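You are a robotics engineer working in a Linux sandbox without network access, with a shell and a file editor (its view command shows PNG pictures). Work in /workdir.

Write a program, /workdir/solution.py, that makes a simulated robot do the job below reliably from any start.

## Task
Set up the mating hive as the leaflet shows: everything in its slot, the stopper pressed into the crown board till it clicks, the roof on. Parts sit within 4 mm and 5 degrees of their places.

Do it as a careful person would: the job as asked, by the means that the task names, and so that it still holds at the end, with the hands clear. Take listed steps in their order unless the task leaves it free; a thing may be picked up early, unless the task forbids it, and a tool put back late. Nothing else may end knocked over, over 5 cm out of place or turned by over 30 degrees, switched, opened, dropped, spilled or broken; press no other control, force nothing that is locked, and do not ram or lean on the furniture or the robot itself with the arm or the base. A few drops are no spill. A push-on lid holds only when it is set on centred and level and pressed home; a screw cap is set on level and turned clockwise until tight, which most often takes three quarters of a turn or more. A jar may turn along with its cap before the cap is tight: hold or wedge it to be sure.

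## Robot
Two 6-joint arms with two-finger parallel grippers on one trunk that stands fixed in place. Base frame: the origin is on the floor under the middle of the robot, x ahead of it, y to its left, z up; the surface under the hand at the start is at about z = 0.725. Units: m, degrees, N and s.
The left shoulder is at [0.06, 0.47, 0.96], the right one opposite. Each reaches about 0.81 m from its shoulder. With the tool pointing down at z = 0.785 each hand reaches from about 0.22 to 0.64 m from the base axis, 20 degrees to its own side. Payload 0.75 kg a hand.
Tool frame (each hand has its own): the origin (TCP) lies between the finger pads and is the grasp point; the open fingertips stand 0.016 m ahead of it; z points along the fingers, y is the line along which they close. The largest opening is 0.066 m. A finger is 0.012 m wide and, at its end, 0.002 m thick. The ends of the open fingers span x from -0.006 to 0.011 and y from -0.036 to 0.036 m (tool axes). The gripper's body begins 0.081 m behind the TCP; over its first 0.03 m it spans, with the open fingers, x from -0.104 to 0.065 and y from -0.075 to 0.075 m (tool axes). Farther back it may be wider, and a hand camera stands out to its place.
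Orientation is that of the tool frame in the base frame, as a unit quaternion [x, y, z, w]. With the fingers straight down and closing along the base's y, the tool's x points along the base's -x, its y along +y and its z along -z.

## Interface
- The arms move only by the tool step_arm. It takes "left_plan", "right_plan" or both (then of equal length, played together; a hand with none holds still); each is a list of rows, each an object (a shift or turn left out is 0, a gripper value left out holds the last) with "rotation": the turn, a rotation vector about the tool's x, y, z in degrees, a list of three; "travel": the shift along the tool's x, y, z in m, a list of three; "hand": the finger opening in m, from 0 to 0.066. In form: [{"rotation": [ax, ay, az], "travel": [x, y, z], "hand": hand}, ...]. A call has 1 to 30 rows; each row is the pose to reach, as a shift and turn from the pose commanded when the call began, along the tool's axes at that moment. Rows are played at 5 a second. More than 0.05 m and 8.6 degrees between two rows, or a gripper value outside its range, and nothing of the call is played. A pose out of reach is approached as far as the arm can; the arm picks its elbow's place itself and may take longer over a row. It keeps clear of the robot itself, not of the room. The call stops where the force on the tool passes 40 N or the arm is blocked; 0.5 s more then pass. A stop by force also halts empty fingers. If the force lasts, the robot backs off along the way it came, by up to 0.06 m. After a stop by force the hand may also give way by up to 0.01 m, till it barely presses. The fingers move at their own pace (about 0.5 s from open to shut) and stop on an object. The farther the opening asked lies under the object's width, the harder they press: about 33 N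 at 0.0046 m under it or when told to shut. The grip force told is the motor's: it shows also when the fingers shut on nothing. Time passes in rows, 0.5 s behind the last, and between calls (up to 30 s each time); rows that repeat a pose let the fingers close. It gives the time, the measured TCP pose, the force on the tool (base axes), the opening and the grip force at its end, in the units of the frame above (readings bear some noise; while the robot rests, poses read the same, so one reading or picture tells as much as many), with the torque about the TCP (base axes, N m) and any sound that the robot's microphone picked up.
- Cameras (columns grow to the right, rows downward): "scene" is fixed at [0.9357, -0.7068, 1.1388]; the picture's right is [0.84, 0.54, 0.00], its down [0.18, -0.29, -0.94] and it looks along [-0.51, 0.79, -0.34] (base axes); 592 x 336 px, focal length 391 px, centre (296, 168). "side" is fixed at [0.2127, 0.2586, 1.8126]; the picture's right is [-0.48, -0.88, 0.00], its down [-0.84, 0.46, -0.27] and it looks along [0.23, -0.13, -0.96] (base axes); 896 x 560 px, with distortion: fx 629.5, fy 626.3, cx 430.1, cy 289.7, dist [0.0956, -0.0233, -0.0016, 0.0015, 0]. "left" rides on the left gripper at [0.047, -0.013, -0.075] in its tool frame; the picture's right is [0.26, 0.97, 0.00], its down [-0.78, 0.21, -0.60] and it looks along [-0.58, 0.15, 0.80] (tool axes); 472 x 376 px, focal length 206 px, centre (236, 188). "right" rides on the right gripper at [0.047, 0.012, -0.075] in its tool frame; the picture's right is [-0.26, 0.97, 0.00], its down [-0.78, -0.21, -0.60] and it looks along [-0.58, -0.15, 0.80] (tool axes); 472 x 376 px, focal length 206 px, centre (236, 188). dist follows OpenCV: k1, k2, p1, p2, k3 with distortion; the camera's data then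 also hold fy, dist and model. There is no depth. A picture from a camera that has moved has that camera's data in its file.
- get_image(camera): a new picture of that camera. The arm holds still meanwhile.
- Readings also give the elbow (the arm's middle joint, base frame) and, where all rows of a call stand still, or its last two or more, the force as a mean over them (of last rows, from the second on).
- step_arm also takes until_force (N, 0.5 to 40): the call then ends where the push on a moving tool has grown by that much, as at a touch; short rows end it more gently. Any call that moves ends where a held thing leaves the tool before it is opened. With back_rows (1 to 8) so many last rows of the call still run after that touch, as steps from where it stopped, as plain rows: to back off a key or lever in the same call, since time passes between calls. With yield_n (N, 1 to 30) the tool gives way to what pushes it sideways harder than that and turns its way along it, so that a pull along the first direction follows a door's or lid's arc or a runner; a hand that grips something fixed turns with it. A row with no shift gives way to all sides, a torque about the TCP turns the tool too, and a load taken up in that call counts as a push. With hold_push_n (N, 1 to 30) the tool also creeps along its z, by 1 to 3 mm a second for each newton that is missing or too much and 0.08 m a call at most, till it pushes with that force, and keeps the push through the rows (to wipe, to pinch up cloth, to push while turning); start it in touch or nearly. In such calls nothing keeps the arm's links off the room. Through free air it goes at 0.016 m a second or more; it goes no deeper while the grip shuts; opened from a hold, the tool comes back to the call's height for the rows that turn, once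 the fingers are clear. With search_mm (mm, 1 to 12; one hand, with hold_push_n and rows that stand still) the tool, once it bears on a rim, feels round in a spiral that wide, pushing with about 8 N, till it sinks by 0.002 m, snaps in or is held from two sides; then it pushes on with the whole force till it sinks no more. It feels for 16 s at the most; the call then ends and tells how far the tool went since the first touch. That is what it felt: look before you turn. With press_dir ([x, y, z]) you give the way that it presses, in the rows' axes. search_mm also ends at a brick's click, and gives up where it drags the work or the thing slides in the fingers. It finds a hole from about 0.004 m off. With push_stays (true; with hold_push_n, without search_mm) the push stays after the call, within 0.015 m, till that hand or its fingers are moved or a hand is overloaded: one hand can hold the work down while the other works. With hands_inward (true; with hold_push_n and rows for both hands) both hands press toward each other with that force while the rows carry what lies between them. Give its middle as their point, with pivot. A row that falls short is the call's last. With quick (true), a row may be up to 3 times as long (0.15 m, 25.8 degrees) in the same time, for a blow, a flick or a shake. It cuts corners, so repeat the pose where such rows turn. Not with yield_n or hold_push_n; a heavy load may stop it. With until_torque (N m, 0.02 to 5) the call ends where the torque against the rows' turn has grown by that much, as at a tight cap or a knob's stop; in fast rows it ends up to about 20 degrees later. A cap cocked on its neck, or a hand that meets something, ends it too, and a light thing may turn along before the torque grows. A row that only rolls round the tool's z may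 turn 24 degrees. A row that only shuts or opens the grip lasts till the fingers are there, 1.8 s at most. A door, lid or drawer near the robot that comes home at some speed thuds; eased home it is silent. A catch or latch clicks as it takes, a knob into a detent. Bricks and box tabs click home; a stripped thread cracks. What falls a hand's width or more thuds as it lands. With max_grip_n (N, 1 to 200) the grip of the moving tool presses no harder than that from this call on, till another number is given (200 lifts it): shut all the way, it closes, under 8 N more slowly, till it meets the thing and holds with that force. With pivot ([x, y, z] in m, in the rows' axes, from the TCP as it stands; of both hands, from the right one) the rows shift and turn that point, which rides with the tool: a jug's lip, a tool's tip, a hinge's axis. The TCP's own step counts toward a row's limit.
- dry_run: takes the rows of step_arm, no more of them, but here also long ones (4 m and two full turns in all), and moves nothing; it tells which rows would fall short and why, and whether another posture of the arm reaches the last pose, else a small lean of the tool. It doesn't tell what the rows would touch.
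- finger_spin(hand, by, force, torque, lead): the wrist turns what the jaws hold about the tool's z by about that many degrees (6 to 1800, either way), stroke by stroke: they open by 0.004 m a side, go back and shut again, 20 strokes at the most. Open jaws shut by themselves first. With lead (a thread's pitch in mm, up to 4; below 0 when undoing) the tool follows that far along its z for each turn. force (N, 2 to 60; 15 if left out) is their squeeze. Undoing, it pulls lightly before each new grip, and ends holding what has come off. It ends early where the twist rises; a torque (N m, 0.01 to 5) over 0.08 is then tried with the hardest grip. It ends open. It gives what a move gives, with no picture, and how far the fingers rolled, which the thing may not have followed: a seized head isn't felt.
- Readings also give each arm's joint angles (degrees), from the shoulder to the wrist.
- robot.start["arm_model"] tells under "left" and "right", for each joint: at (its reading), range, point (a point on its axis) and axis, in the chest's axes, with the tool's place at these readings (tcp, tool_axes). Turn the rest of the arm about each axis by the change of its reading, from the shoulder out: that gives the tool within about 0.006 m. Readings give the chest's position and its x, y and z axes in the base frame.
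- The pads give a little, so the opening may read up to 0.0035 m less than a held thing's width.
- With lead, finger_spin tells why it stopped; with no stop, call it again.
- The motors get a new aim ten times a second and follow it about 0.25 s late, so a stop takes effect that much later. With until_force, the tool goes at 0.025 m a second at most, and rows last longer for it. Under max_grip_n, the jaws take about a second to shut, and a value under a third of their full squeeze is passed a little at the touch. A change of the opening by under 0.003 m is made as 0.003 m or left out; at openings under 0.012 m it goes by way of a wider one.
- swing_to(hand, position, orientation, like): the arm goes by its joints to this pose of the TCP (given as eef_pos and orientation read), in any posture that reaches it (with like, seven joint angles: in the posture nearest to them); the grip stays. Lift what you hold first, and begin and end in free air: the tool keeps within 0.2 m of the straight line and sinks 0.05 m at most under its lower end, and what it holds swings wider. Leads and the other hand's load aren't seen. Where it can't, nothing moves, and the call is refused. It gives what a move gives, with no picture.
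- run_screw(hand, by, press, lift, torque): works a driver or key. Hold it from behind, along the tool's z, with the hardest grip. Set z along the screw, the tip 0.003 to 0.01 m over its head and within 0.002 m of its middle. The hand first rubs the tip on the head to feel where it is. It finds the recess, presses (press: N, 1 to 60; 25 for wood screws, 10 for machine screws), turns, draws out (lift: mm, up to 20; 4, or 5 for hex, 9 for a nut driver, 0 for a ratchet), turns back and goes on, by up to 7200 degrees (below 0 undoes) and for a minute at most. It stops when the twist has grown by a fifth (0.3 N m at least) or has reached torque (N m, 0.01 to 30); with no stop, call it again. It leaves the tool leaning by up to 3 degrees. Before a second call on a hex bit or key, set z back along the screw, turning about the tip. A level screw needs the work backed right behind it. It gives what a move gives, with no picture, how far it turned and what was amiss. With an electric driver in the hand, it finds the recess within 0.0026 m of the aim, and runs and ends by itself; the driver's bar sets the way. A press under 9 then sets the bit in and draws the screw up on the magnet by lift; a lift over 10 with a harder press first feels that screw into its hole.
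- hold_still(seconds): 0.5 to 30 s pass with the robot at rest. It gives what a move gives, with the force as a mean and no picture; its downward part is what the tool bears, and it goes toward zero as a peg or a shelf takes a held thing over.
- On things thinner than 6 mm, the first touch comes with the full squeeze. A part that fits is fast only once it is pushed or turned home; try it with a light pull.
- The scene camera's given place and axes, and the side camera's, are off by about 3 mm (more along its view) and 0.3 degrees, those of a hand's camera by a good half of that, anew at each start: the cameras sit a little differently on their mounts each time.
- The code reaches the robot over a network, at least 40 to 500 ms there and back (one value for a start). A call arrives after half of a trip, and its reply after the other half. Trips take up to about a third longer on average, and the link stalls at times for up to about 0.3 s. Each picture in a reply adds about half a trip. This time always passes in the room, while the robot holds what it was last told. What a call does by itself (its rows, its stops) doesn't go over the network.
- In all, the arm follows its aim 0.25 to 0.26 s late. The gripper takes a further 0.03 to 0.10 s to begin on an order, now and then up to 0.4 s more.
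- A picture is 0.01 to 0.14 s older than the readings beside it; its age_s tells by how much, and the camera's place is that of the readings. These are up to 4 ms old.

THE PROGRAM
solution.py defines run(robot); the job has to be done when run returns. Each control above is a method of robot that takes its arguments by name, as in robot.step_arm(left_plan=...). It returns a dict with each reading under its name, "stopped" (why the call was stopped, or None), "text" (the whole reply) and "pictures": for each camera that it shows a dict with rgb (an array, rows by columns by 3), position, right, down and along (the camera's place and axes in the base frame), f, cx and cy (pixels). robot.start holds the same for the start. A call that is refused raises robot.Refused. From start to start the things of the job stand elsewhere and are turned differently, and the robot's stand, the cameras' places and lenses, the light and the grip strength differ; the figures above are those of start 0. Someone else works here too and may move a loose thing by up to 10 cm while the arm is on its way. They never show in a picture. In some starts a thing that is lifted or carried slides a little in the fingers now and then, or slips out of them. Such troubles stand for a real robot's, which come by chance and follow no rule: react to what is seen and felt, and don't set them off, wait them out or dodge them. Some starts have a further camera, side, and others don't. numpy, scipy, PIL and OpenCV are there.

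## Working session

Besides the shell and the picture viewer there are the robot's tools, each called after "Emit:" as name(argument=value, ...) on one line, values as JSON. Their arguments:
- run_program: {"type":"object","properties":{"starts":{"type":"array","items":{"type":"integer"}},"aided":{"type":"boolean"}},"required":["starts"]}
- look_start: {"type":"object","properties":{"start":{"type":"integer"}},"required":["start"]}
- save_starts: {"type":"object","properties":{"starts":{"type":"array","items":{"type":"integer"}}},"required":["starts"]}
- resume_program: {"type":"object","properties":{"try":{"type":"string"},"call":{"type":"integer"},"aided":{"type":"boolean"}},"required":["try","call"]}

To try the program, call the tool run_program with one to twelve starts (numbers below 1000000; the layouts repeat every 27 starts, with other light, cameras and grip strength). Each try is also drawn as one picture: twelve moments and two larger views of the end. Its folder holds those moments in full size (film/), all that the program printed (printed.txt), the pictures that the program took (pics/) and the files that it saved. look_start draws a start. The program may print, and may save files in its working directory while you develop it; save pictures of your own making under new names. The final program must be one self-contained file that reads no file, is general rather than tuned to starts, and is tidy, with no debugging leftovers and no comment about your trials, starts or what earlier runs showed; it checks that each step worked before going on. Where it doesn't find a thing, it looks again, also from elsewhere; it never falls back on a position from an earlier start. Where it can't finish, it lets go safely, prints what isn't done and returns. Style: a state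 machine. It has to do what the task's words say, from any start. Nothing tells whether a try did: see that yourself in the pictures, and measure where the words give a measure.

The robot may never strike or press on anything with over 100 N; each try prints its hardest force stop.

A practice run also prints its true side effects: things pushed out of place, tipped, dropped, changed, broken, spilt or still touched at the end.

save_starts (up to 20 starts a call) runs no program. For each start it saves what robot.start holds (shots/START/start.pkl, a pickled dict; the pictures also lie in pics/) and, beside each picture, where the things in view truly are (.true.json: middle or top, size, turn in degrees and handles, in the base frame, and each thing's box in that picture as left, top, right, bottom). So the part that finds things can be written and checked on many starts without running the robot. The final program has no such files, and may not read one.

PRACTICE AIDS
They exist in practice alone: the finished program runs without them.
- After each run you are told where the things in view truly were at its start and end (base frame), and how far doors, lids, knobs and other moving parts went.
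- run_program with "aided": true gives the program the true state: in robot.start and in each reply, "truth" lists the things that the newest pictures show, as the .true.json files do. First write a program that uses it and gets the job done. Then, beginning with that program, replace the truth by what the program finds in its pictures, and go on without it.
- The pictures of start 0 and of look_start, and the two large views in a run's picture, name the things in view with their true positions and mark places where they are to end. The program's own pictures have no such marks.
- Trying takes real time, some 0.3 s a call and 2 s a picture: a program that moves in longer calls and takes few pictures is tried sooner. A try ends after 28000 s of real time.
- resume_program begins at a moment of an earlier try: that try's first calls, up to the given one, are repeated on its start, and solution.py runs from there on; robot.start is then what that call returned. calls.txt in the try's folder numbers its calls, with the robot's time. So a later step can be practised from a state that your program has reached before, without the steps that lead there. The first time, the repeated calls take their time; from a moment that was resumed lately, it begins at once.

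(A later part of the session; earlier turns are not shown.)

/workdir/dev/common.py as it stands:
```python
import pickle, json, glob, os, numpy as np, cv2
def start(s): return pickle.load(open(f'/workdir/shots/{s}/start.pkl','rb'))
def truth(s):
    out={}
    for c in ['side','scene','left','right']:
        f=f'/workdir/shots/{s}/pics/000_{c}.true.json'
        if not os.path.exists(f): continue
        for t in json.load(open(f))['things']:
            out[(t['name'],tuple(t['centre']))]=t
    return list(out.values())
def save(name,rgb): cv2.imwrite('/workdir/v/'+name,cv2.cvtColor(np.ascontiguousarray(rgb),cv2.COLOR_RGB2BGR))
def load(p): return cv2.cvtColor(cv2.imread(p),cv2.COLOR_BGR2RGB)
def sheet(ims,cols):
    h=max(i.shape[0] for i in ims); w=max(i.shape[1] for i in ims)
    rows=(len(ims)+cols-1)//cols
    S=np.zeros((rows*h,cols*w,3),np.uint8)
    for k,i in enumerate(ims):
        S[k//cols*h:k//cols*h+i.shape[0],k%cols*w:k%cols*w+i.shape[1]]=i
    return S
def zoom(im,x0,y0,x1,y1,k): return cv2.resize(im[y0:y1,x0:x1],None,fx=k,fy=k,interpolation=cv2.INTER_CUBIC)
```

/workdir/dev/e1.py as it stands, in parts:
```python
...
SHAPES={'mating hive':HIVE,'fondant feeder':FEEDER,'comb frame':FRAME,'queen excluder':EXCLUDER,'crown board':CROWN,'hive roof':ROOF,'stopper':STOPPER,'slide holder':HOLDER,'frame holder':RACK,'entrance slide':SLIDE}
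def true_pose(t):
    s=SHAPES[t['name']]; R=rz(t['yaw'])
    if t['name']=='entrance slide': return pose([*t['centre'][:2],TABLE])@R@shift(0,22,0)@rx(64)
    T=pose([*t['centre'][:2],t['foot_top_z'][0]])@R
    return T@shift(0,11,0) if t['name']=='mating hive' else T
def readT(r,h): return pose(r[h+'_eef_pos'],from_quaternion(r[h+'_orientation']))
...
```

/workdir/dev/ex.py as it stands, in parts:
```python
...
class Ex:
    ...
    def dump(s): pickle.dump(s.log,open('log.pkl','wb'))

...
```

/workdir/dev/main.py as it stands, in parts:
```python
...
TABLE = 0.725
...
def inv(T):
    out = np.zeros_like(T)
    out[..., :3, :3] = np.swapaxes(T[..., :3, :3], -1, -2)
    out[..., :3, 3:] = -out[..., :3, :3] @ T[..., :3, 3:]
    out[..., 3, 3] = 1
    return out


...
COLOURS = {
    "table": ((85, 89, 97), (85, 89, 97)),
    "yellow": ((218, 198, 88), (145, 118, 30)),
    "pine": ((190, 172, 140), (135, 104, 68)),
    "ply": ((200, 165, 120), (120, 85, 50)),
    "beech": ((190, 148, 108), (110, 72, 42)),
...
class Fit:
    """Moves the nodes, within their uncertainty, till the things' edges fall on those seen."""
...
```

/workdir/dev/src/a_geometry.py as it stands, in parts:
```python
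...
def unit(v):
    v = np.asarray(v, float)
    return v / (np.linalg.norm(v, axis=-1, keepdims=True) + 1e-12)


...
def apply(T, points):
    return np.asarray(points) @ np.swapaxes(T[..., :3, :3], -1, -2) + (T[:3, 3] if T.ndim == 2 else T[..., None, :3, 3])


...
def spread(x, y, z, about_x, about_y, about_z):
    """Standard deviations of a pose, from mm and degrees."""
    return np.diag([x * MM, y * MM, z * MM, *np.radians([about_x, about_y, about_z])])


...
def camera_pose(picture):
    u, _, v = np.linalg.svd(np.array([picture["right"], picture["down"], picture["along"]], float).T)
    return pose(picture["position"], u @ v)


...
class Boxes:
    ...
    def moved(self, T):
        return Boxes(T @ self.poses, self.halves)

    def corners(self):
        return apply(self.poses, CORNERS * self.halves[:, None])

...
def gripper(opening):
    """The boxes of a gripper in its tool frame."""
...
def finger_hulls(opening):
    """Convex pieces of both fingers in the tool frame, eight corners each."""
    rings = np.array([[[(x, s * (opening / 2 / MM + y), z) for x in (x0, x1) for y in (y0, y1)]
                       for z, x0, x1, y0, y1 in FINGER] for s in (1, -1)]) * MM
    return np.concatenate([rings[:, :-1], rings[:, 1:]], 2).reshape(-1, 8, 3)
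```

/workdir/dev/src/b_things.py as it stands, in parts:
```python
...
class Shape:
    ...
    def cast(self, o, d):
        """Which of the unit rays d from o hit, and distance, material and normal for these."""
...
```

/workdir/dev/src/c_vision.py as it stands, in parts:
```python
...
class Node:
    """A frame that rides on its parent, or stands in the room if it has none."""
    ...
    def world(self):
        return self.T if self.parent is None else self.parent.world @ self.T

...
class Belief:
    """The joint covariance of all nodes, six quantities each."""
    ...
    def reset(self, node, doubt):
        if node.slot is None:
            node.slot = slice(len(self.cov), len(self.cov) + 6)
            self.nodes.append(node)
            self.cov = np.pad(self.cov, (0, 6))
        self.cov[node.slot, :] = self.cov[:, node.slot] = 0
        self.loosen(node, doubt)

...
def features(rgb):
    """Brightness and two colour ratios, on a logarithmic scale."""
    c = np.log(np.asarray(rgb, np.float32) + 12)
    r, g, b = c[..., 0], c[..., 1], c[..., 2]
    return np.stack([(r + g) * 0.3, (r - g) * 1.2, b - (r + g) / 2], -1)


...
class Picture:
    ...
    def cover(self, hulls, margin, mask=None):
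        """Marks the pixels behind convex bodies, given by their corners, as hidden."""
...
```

```bash
cd /workdir/dev; cat > c1.py <<'EOF'
from e1 import *
from common import start
D=[]; TB=[]
for s in range(40):
    st=start(s); tr=[t for t in truth(s) if t['name'] in SHAPES]
    for h in('left','right'):
        B=Belief(); things=[Node(t['name'],true_pose(t)) for t in tr]
        for t in things: t.shape=SHAPES[t.name]; B.reset(t,spread(.4,.4,.05,.02,.02,.3) if t.name not in('queen excluder','entrance slide') else spread(2,2,1,2,2,.5))
        hand=Node('hand',readT(st,h)); cam=Node('cam',inv(hand.T)@camera_pose(st['pictures'][h]),hand); B.reset(hand,spread(6,6,6,2.5,2.5,4)); B.reset(cam,spread(0,0,0,0,0,0))
        p=Picture(st['pictures'][h],cam); p.cover(apply(hand.T,finger_hulls(.066)),3)
        o='left' if h=='right' else 'right'; p.cover(gripper(.066).moved(readT(st,o)).corners(),20)
        f=Fit(B,[p],things,things,4)
        if f.merit<10: print(s,h,'poor',f.merit); continue
        V,U=np.mgrid[0:376:2,0:472:2]; d=unit(np.stack([(U-235.5)/205.7,(V-187.5)/205.7,0*U+1],-1).reshape(-1,3))@cam.world[:3,:3].T; e=cam.world[:3,3]
        far,m,n=cast(things,e,d); P=e+d*((TABLE-e[2])/np.minimum(d[:,2],-1e-3))[:,None]
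        lab=np.where(np.isfinite(far),m*2+(n[:,2]<.5),np.where((P[:,0]>.28)&(P[:,0]<.58)&(abs(P[:,1])<.5),0,99)).reshape(U.shape).astype(np.uint8); lab[p.hidden[::2,::2]>0]=99
        k=np.ones((3,3),np.uint8); ok=(cv2.erode(lab,k)==cv2.dilate(lab,k))&(lab<99); F=p.features[::2,::2]
        t=np.median(F[ok&(lab==0)],0); TB.append(t); D.append((lab[ok],F[ok],t))
pickle.dump(D,open('c1.pkl','wb'))
print('table',np.percentile(TB,[0,10,50,90,100],axis=0))
lab=np.concatenate([d[0] for d in D]); F=np.vstack([d[1]-d[2] for d in D])
for i,name in enumerate(COLOURS):
    for side in(0,1):
        x=F[lab==2*i+side]
        if len(x)>30: print('%-8s'%name,side,'%6d'%len(x),*np.percentile(x,[5,50,95],axis=0).T)
EOF
python c1.py
```

```text
9 right poor 0.0
table [[ 2.45 -0.12 -0.08]
 [ 2.62 -0.09 -0.01]
 [ 2.72 -0.04  0.03]
 [ 2.82  0.01  0.09]
 [ 2.87  0.04  0.13]]
table    0 456413 [-0.16  0.    0.1 ] [-0.02  0.    0.03] [-0.04  0.    0.03]
yellow   0   2974 [0.52 0.61 0.7 ] [-0.01  0.1   0.24] [-0.89 -0.63 -0.37]
yellow   1  52606 [0.13 0.32 0.46] [0.23 0.28 0.35] [-1.12 -0.98 -0.84]
pine     0  61727 [0.05 0.37 0.56] [0.14 0.19 0.27] [-0.47 -0.35 -0.27]
pine     1  41272 [0.02 0.28 0.42] [0.22 0.26 0.32] [-0.55 -0.47 -0.41]
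ply      0   5522 [0.38 0.47 0.53] [0.25 0.28 0.3 ] [-0.52 -0.48 -0.44]
beech    0  17808 [0.13 0.33 0.43] [0.25 0.3  0.37] [-0.55 -0.44 -0.34]
beech    1    515 [-0.14 -0.    0.14] [0.25 0.34 0.42] [-0.63 -0.52 -0.38]
walnut   0   6375 [-0.29 -0.05  0.21] [0.21 0.27 0.33] [-0.44 -0.35 -0.26]
walnut   1    527 [-0.39 -0.22 -0.  ] [0.34 0.39 0.45] [-0.67 -0.57 -0.49]
cream    0  14179 [0.46 0.55 0.64] [0.01 0.11 0.2 ] [-0.35 -0.25 -0.11]
cream    1   4111 [0.09 0.28 0.41] [0.19 0.23 0.29] [-0.51 -0.42 -0.35]
comb     1   4816 [-0.15  0.02  0.35] [0.32 0.45 0.59] [-1.18 -0.87 -0.68]
cork     0    874 [0.37 0.44 0.51] [0.18 0.28 0.31] [-0.52 -0.47 -0.39]
cork     1     63 [-0.08  0.05  0.17] [0.28 0.32 0.34] [-0.54 -0.51 -0.45]
white    0    814 [0.53 0.63 0.68] [-0.    0.04  0.11] [-0.12 -0.03  0.01]
white    1  25710 [0.16 0.36 0.49] [0.05 0.08 0.13] [-0.21 -0.14 -0.07]
fondant  0  10372 [0.15 0.35 0.43] [0.04 0.07 0.1 ] [-0.29 -0.24 -0.18]
green    1   3460 [-0.43 -0.18  0.04] [-0.47 -0.26 -0.05] [-0.42 -0.3  -0.2 ]
red      0   4547 [0.13 0.25 0.33] [0.87 1.16 1.33] [-0.7  -0.56 -0.42]
red      1    148 [-0.15  0.05  0.15] [0.31 1.23 1.4 ] [-0.74 -0.63 -0.15]
teal     0  92922 [-0.07  0.06  0.17] [-0.51 -0.43 -0.36] [0.14 0.18 0.22]
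teal     1   7056 [-0.39 -0.21 -0.07] [-0.41 -0.34 -0.27] [0.04 0.11 0.2 ]
```

```bash
cd /workdir; ls; ls dev dev/src; cat dev/build.sh; cat dev/src/a_geometry.py
```

```text
dev
pics
runs
shots
solution.py
start0
v
dev:
__pycache__
build.sh
c1.pkl
c1.py
common.py
e1.pkl
e1.py
e2.py
ex.py
f1.py
j1.pkl
j1.py
j2.pkl
j2.py
j3.py
j4.py
kin.py
m1.py
m2.py
m3.py
m4.py
main.py
meas.py
meas2.py
src
vis.py

dev/src:
a_geometry.py
b_things.py
c_vision.py
#!/bin/bash
cat /workdir/dev/src/[a-z]_*.py > /workdir/dev/main.py
"""Sets up the mating hive as its leaflet shows.

The hand cameras find every thing by fitting the edges of its known shape. A Kalman filter
holds the poses of the things together with the errors of the arms' joint readings. A state
machine stands the hive within reach, then picks, seats and checks each part in its turn.
"""
import math

import cv2
import numpy as np

MM = 0.001
TABLE = 0.725
EYE = np.eye(4)


# ------------------------------------------------------------------ geometry

def unit(v):
    v = np.asarray(v, float)
    return v / (np.linalg.norm(v, axis=-1, keepdims=True) + 1e-12)


def pose(p=(0, 0, 0), R=None):
    T = np.eye(4)
    T[:3, 3] = p
    if R is not None:
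        T[:3, :3] = R
    return T


def shift(x=0, y=0, z=0):
    """A translation given in mm."""
    return pose((x * MM, y * MM, z * MM))


def turn(axis, degrees):
    return pose(R=cv2.Rodrigues(unit(axis) * math.radians(degrees))[0])


def rx(degrees):
    return turn((1, 0, 0), degrees)


def ry(degrees):
    return turn((0, 1, 0), degrees)


def rz(degrees):
    return turn((0, 0, 1), degrees)


def inv(T):
    out = np.zeros_like(T)
    out[..., :3, :3] = np.swapaxes(T[..., :3, :3], -1, -2)
    out[..., :3, 3:] = -out[..., :3, :3] @ T[..., :3, 3:]
    out[..., 3, 3] = 1
    return out


def apply(T, points):
    return np.asarray(points) @ np.swapaxes(T[..., :3, :3], -1, -2) + (T[:3, 3] if T.ndim == 2 else T[..., None, :3, 3])


def step_pose(step):
    """The pose for a step: a shift in m, then a rotation vector in radians."""
    return pose(step[:3], cv2.Rodrigues(np.array(step[3:], float))[0])


def step_between(A, B):
    D = inv(A) @ B
    return np.r_[D[:3, 3], cv2.Rodrigues(D[:3, :3])[0].ravel()]


def angle_between(A, B):
    return math.degrees(np.linalg.norm(step_between(A, B)[3:]))


def adjoint(T):
    """Carries a small step from the axes of T to those that T is given in."""
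    R = T[:3, :3]
    return np.block([[R, np.cross(T[:3, 3], R.T).T], [np.zeros((3, 3)), R]])


def spread(x, y, z, about_x, about_y, about_z):
    """Standard deviations of a pose, from mm and degrees."""
    return np.diag([x * MM, y * MM, z * MM, *np.radians([about_x, about_y, about_z])])


def from_quaternion(q):
    x, y, z, w = unit(q)
    return np.array([[1 - 2 * (y * y + z * z), 2 * (x * y - z * w), 2 * (x * z + y * w)],
                     [2 * (x * y + z * w), 1 - 2 * (x * x + z * z), 2 * (y * z - x * w)],
                     [2 * (x * z - y * w), 2 * (y * z + x * w), 1 - 2 * (x * x + y * y)]])


def camera_pose(picture):
    u, _, v = np.linalg.svd(np.array([picture["right"], picture["down"], picture["along"]], float).T)
    return pose(picture["position"], u @ v)


CORNERS = np.array([(x, y, z) for x in (-1, 1) for y in (-1, 1) for z in (-1, 1)], float)


class Boxes:
    """Oriented boxes: a pose and three half sizes each."""

    def __init__(self, poses, halves):
        self.poses, self.halves = np.reshape(poses, (-1, 4, 4)), np.reshape(halves, (-1, 3))

    @classmethod
    def of(cls, spans):
        """From rows (x0, x1, y0, y1, z0, z1) in mm."""
        spans = np.array([s[:6] for s in spans], float).reshape(-1, 3, 2) * MM
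        return cls([pose(c) for c in spans.mean(2)], np.ptp(spans, axis=2) / 2)

    def __add__(self, other):
        return Boxes(np.vstack([self.poses, other.poses]), np.vstack([self.halves, other.halves]))

    def moved(self, T):
        return Boxes(T @ self.poses, self.halves)

    def corners(self):
        return apply(self.poses, CORNERS * self.halves[:, None])

    def gaps(self, poses, others, far=0.04):
        """The least gap to the others, up to far, with these boxes at each of the poses."""
        placed = np.reshape(poses, (-1, 1, 4, 4)) @ self.poses
        out = np.full(len(placed), far)
        back = inv(others.poses)
        radius = np.linalg.norm(self.halves, axis=1)
        for first in range(0, len(placed), 100):
            mine = placed[first:first + 100]
            local = np.abs(apply(back, mine[..., :3, 3].reshape(-1, 3))) - others.halves[:, None]
            near = np.linalg.norm(np.maximum(local, 0), axis=2).reshape(len(back), len(mine), -1) < radius + far
            b, n, a = np.nonzero(near)
            np.minimum.at(out, n + first, separation(back[b] @ mine[n, a], others.halves[b], self.halves[a]))
        return out

    def hide(self, origins, targets):
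        """Whether a box lies between each origin and its target."""
        back = inv(self.poses)
        a, b = apply(back, origins), apply(back, targets)
        d = np.where(np.abs(b - a) < 1e-9, 1e-9, b - a)
        one, two = (-self.halves[:, None] - a) / d, (self.halves[:, None] - a) / d
        enter, leave = np.minimum(one, two).max(2), np.maximum(one, two).min(2)
        return ((enter < leave) & (leave > 0) & (enter < 0.98)).any(0)


def separation(T, a, b):
    """Separating axis gaps between boxes a at the origin and boxes b at the poses T."""
    R, t = T[:, :3, :3], T[:, :3, 3]
    A = np.abs(R)
    best = np.maximum((np.abs(t) - a - (A * b[:, None]).sum(2)).max(1),
                      (np.abs((R * t[:, :, None]).sum(1)) - b - (A * a[:, :, None]).sum(1)).max(1))
    for i in range(3):
        j, k = (i + 1) % 3, (i + 2) % 3
        apart = np.abs(t[:, k, None] * R[:, j] - t[:, j, None] * R[:, k])
        reach = (a[:, j, None] * A[:, k] + a[:, k, None] * A[:, j]
                 + np.roll(b, -1, 1) * np.roll(A[:, i], -2, 1) + np.roll(b, -2, 1) * np.roll(A[:, i], -1, 1))
        length = np.sqrt(np.maximum(1 - R[:, i] ** 2, 1e-9))
        best = np.maximum(best, np.where(length > 0.05, (apart - reach) / length, -1).max(1))
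    return best


# ------------------------------------------------------------------ the robot's build

UPPER_ARM = np.array([0.06, 0, 0.3])
FOREARM, WRIST_TO_TOOL = 0.3, 0.1997
JOINT_AXES = np.eye(3)[[2, 1, 1, 2, 1, 2]]
JOINT_OFFSETS = np.array([(0, 0, 0), (0, 0, 0), UPPER_ARM, (0, 0, FOREARM), (0, 0, 0), (0, 0, 0)])
JOINT_LOW = np.array([-120, -85, 12, -125, 10, -170])
JOINT_HIGH = np.array([120, 68, 160, 125, 122, 170])
DOWN = ry(180)

# Cross sections of a finger in mm: tool z, x from and to, inner and outer face.
FINGER = np.array([(16, -1, 8, 0, 2.5), (-5, -8, 13, 0.5, 9), (-30, -19, 20, 2, 17),
                   (-45, -25, 26, 3, 26), (-55, -25, 26, 3.5, 27), (-81, -22, 18, 4, 26)])
PALM = Boxes.of([(-28, 28, -75, 75, -112, -81), (0, 65, -28, 28, -112, -72),
                 (-104, 0, -32, 32, -150, -81), (-45, 45, -40, 40, -200, -112)])
TRUNK = Boxes.of([(-150, 170, -600, 600, 700, 900)])
TABLE_TOP = Boxes.of([(0, 1500, -1000, 1000, 600, TABLE / MM)])


def links(shoulder, q):
    """The frames of the six joints and of the tool, for joint angles in degrees."""
    frames, T = [], pose(shoulder)
    for offset, axis, angle in zip(JOINT_OFFSETS, JOINT_AXES, q):
        T = T @ pose(offset, cv2.Rodrigues(axis * math.radians(angle))[0])
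        frames.append(T)
    return np.array(frames + [T @ pose((0, 0, WRIST_TO_TOOL))])


def joints_for(shoulder, T):
    """Joint angles with the elbow up and the wrist bent down, for one tool pose or many."""
    R = T[..., :3, :3]
    w = T[..., :3, 3] - R[..., 2] * WRIST_TO_TOOL - shoulder
    upper, far = np.linalg.norm(UPPER_ARM), np.linalg.norm(w, axis=-1)
    lean = np.arctan2(np.hypot(w[..., 0], w[..., 1]), w[..., 2])
    waist = np.arctan2(w[..., 1], w[..., 0])
    split = (upper ** 2 - FOREARM ** 2) / far
    lift = lean - np.arccos(np.clip((far + split) / (2 * upper), -1, 1)) - math.atan2(UPPER_ARM[0], UPPER_ARM[2])
    pitch = lean + np.arccos(np.clip((far - split) / (2 * FOREARM), -1, 1))
    c, s, cp, sp = (f(a)[..., None] for a in (waist, pitch) for f in (np.cos, np.sin))
    ahead, y = c * R[..., 0, :] + s * R[..., 1, :], c * R[..., 1, :] - s * R[..., 0, :]
    x, z = cp * ahead - sp * R[..., 2, :], sp * ahead + cp * R[..., 2, :]
    return np.degrees(np.stack([waist, lift, pitch - lift, np.arctan2(y[..., 2], x[..., 2]),
                                np.arccos(np.clip(z[..., 2], -1, 1)), np.arctan2(z[..., 1], -z[..., 0])], -1))


def leeway(shoulder, T):
    """Degrees from the nearest joint limit; below zero where the pose is out of reach."""
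    q = joints_for(shoulder, T)
    far = np.linalg.norm(T[..., :3, 3] - T[..., :3, 2] * WRIST_TO_TOOL - shoulder, axis=-1)
    beyond = np.maximum(far - np.linalg.norm(UPPER_ARM) - FOREARM, 0) / MM
    return np.minimum(q - JOINT_LOW, JOINT_HIGH - q).min(-1) - beyond


def finger_section(z):
    return [np.interp(-z, -FINGER[:, 0], FINGER[:, k]) for k in range(1, 5)]


def gripper(opening):
    """The boxes of a gripper in its tool frame."""
    cuts, spans = (16, 11, 4, -5, -17, -32, -81), []
    for ahead, behind in zip(cuts, cuts[1:]):
        x0, x1, _, outer = finger_section(max(behind + 1, -55))
        inner = finger_section(ahead)[2]
        spans += [(x0, x1, s * (opening / 2 / MM + inner), s * (opening / 2 / MM + outer), behind, ahead) for s in (1, -1)]
    return Boxes.of(spans) + PALM


def finger_hulls(opening):
    """Convex pieces of both fingers in the tool frame, eight corners each."""
    rings = np.array([[[(x, s * (opening / 2 / MM + y), z) for x in (x0, x1) for y in (y0, y1)]
                       for z, x0, x1, y0, y1 in FINGER] for s in (1, -1)]) * MM
    return np.concatenate([rings[:, :-1], rings[:, 1:]], 2).reshape(-1, 8, 3)
```

```bash
cd /workdir; cat dev/src/b_things.py
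```

```text
# ------------------------------------------------------------------ the things

# The colour of each material on faces that look up and on those that look sideways.
COLOURS = {
    "table": ((85, 89, 97), (85, 89, 97)),
    "yellow": ((218, 198, 88), (145, 118, 30)),
    "pine": ((190, 172, 140), (135, 104, 68)),
    "ply": ((200, 165, 120), (120, 85, 50)),
    "beech": ((190, 148, 108), (110, 72, 42)),
    "walnut": ((150, 112, 85), (95, 62, 42)),
    "cream": ((240, 225, 185), (175, 145, 100)),
    "comb": ((170, 115, 45), (150, 100, 40)),
    "cork": ((215, 175, 125), (130, 90, 55)),
    "white": ((232, 232, 230), (160, 155, 145)),
    "paper": ((225, 225, 220), (215, 215, 210)),
    "fondant": ((150, 150, 128), (150, 150, 128)),
    "green": ((95, 175, 115), (45, 100, 50)),
    "red": ((190, 62, 62), (125, 36, 34)),
    "teal": ((75, 138, 150), (24, 60, 58)),
    "dark": ((48, 44, 42), (45, 40, 35)),
    "hole": ((75, 72, 72), (75, 72, 72)),
}
MATERIAL = {name: i for i, name in enumerate(COLOURS)}


class Shape:
    """A solid of boxes (x0, x1, y0, y1, z0, z1, material) and upright cones
    (r0, r1, z0, z1, material), given in mm, with points along its edges."""
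    STEP = 2.5 * MM

    def __init__(self, boxes, cones=(), solid=None):
        spans = np.array([b[:6] for b in boxes], float).reshape(-1, 3, 2) * MM
        self.lo, self.hi = spans.min(2), spans.max(2)
        self.material = np.array([MATERIAL[b[6]] for b in boxes], int)
        self.cones = [(*np.array(c[:4]) * MM, MATERIAL[c[4]]) for c in cones]
        self.solid = Boxes.of(solid or boxes)
        points, ways = (np.vstack(x) for x in zip(*self.edges()))
        first = np.sort(np.unique(points.round(4), axis=0, return_index=True)[1])
        self.points, self.ways = points[first], ways[first]
        self.low, self.high = self.points.min(0), self.points.max(0)
        self.middle = (self.low + self.high) / 2
        self.corners = self.middle + CORNERS * (self.high - self.middle)

    def edges(self):
        axes = np.eye(3)
        for lo, hi in zip(self.lo, self.hi):
            for a in range(3):
                n = int((hi[a] - lo[a]) / self.STEP + 0.5)
                u, v = axes[(a + 1) % 3], axes[(a + 2) % 3]
                for corner in (0 * u, u, v, u + v):
                    p = lo + (hi - lo) * (corner + np.outer((np.arange(n) + 0.5) / max(n, 1), axes[a]))
                    around = np.sort([self.filling(p + 2e-5 * w) for w in (u + v, u - v, v - u, -u - v)], 0)
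                    count = (around > 0).sum(0)
                    keep = (count % 2 == 1) | ((count == 2) & (around[2] != around[3]))
                    yield p[keep], np.tile(axes[a], (keep.sum(), 1))
        a = np.linspace(0, 2 * math.pi, 36, endpoint=False)
        for r0, r1, z0, z1, _ in self.cones:
            for r, z in ((r0, z0), (r1, z1)):
                yield np.c_[r * np.cos(a), r * np.sin(a), 0 * a + z], np.c_[-np.sin(a), np.cos(a), 0 * a]

    def filling(self, p):
        inside = np.all((p[:, None] > self.lo) & (p[:, None] < self.hi), 2)
        return (inside * self.material).max(1, initial=0)

    def cast(self, o, d):
        """Which of the unit rays d from o hit, and distance, material and normal for these."""
        r = 1 / np.where(np.abs(d) < 1e-9, 1e-9, d)
        a, b = (self.low - MM - o) * r, (self.high + MM - o) * r
        near = np.flatnonzero(np.maximum(np.minimum(a, b).max(1), 0) < np.maximum(a, b).min(1))
        d, r = d[near], r[near].astype(np.float32)
        far, material, normal = np.full(len(d), np.inf), np.zeros(len(d), int), np.zeros((len(d), 3))
        if len(self.lo) and len(d):
            lo, hi = (self.lo - o).astype(np.float32), (self.hi - o).astype(np.float32)
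            ends = [(lo[:, k] * r[:, k, None], hi[:, k] * r[:, k, None]) for k in range(3)]
            enter = [np.minimum(*e) for e in ends]
            first = np.maximum(np.maximum(enter[0], enter[1]), enter[2])
            last = np.minimum(np.minimum(np.maximum(*ends[0]), np.maximum(*ends[1])), np.maximum(*ends[2]))
            first = np.where((first < last) & (first > 0), first, np.inf)
            box, rows = first.argmin(1), np.arange(len(d))
            axis = np.argmax([e[rows, box] for e in enter], 0)
            far[:], material[:] = first[rows, box], self.material[box]
            normal[rows, axis] = -np.sign(d[rows, axis])
        for r0, r1, z0, z1, stuff in self.cones if len(d) else ():
            slope = (r1 - r0) / (z1 - z0)
            radius = r0 + slope * (o[2] - z0)
            A = d[:, 0] ** 2 + d[:, 1] ** 2 - (slope * d[:, 2]) ** 2
            B = d[:, :2] @ o[:2] - radius * slope * d[:, 2]
            root = B * B - A * (o[:2] @ o[:2] - radius ** 2)
            wall = (-B - np.sqrt(np.maximum(root, 0))) / np.where(np.abs(A) < 1e-9, 1e-9, A)
            p = o + d * wall[:, None]
            hits = [(wall, (root > 0) & (p[:, 2] > z0) & (p[:, 2] < z1), unit(p * [1, 1, 0]))]
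            for rim, z, sign in ((r0, z0, -1), (r1, z1, 1)):
                cap = (z - o[2]) * r[:, 2]
                inside = np.linalg.norm(o[:2] + d[:, :2] * cap[:, None], axis=1) < rim
                hits.append((cap, inside, np.tile([0, 0, sign], (len(d), 1))))
            for distance, hit, n in hits:
                hit = hit & (distance > 0) & (distance < far)
                far[hit], material[hit], normal[hit] = distance[hit], stuff, n[hit]
        return near, far, material, normal


def both(box, axis):
    """A box and its mirror image along the axis."""
    return [box, tuple(-v if i // 2 == axis else v for i, v in enumerate(box))]


FRAME_SLOTS = (-85, -50, -15, 20)
RACK_SLOTS = (-84, -40, 4, 48)
RACK_END_SLOT = 90
PORCH = -40


def hive_shape():
    walls = both((-119, 119, 60, 66, 0, 118, "yellow"), 1) + both((113, 119, -60, 60, 0, 118, "yellow"), 0)
    liner = both((105, 113, -60, 60, 0, 112, "pine"), 0) + [(-105, 105, -52, 52, 0, 12, "pine")]
    for box in ((-105, 43, 52, 60, 0, 102), (49, 105, 52, 60, 0, 112), (49, 54, 47, 52, 0, 100)):
        liner += both((*box, "pine"), 1)
    ends = [-105] + [x + side for x in FRAME_SLOTS for side in (-10, 10)] + [43]
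    for x0, x1 in zip(ends[::2], ends[1::2]):
        liner += both((x0, x1, 52, 60, 102, 112, "pine"), 1)
    porch = (both((26, 32, -71.4, -66, 12, 44, "pine"), 0) + both((19, 32, -75.3, -71.4, 12, 44, "pine"), 0)
             + [(-36, 36, -88, -66, 4, 12, "pine"), (-16, 16, -66.1, -66, 14, 25.5, "dark")])
    return Shape(walls + liner + [(x0 + PORCH, x1 + PORCH, *rest) for x0, x1, *rest in porch])


def rack_shape():
    rails = [(x + side * 10.2, x + side * 15.4) for x in RACK_SLOTS for side in (1, -1)]
    rails += [(RACK_END_SLOT + side * 3, RACK_END_SLOT + side * 8.6) for side in (1, -1)]
    return Shape([(-107, 107, -60, 60, 0, 12, "walnut")] + [(*x, -57, 57, 12, 26, "walnut") for x in rails])


def slide_shape():
    body = [(-25, 25, 0, 3.4, 0, 56, "red"), (-8, 8, -18, 0, 39, 56, "red")]
    return Shape(body + [(k * 4.5 - 1, k * 4.5 + 1, -0.05, 3.45, 3.5, 16, "dark") for k in range(-3, 4)], solid=body)


HIVE, RACK, SLIDE = hive_shape(), rack_shape(), slide_shape()
EXCLUDER = Shape([(-2, 2, -59, 59, 0, 98, "green")])
FEEDER = Shape(both((21.5, 24.5, -51, 51, 0, 97, "white"), 0) + both((-21.5, 21.5, 48, 51, 0, 97, "white"), 1)
               + [(-21.5, 21.5, -4, 4, 62, 97, "white"), (-21.5, 21.5, -48, 48, 3, 62, "fondant"),
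                  (-21.5, 21.5, -48, 48, 0, 3, "white")])
FRAME = Shape([(-9, 9, -59, 59, 79, 88, "cream"), (-8.9, 8.9, -41, 41, 6, 79, "comb"), (-9, 9, -41, 41, 0, 6, "cream")]
              + both((-9, 9, 41, 47, 0, 79, "cream"), 1), solid=[(-9, 9, -59, 59, 79, 88), (-9, 9, -47, 47, 0, 79)])
CROWN = Shape([(-112, 112, -59, 59, 0, 6, "ply")] + both((40, 95, -8.6, 8.6, 6, 23, "beech"), 0), [(12, 12, 6, 6.05, "hole")])
STOPPER = Shape([], [(11.5, 13.3, 0, 22, "cork")], solid=[(-12, 12, -12, 12, 0, 22)])
ROOF = Shape([(-127, 127, -74, 74, 0, 46, "teal"), (-45, 45, -10, 10, 46, 66, "beech")])
HOLDER = Shape([(-32.5, 32.5, -40, 40, 0, 11.5, "beech")] + both((2.7, 8.4, -37, 37, 11.5, 32, "beech"), 0))
LEAFLET = Shape([(-210, 210, 0, 3, 0, 297, "paper")])
```

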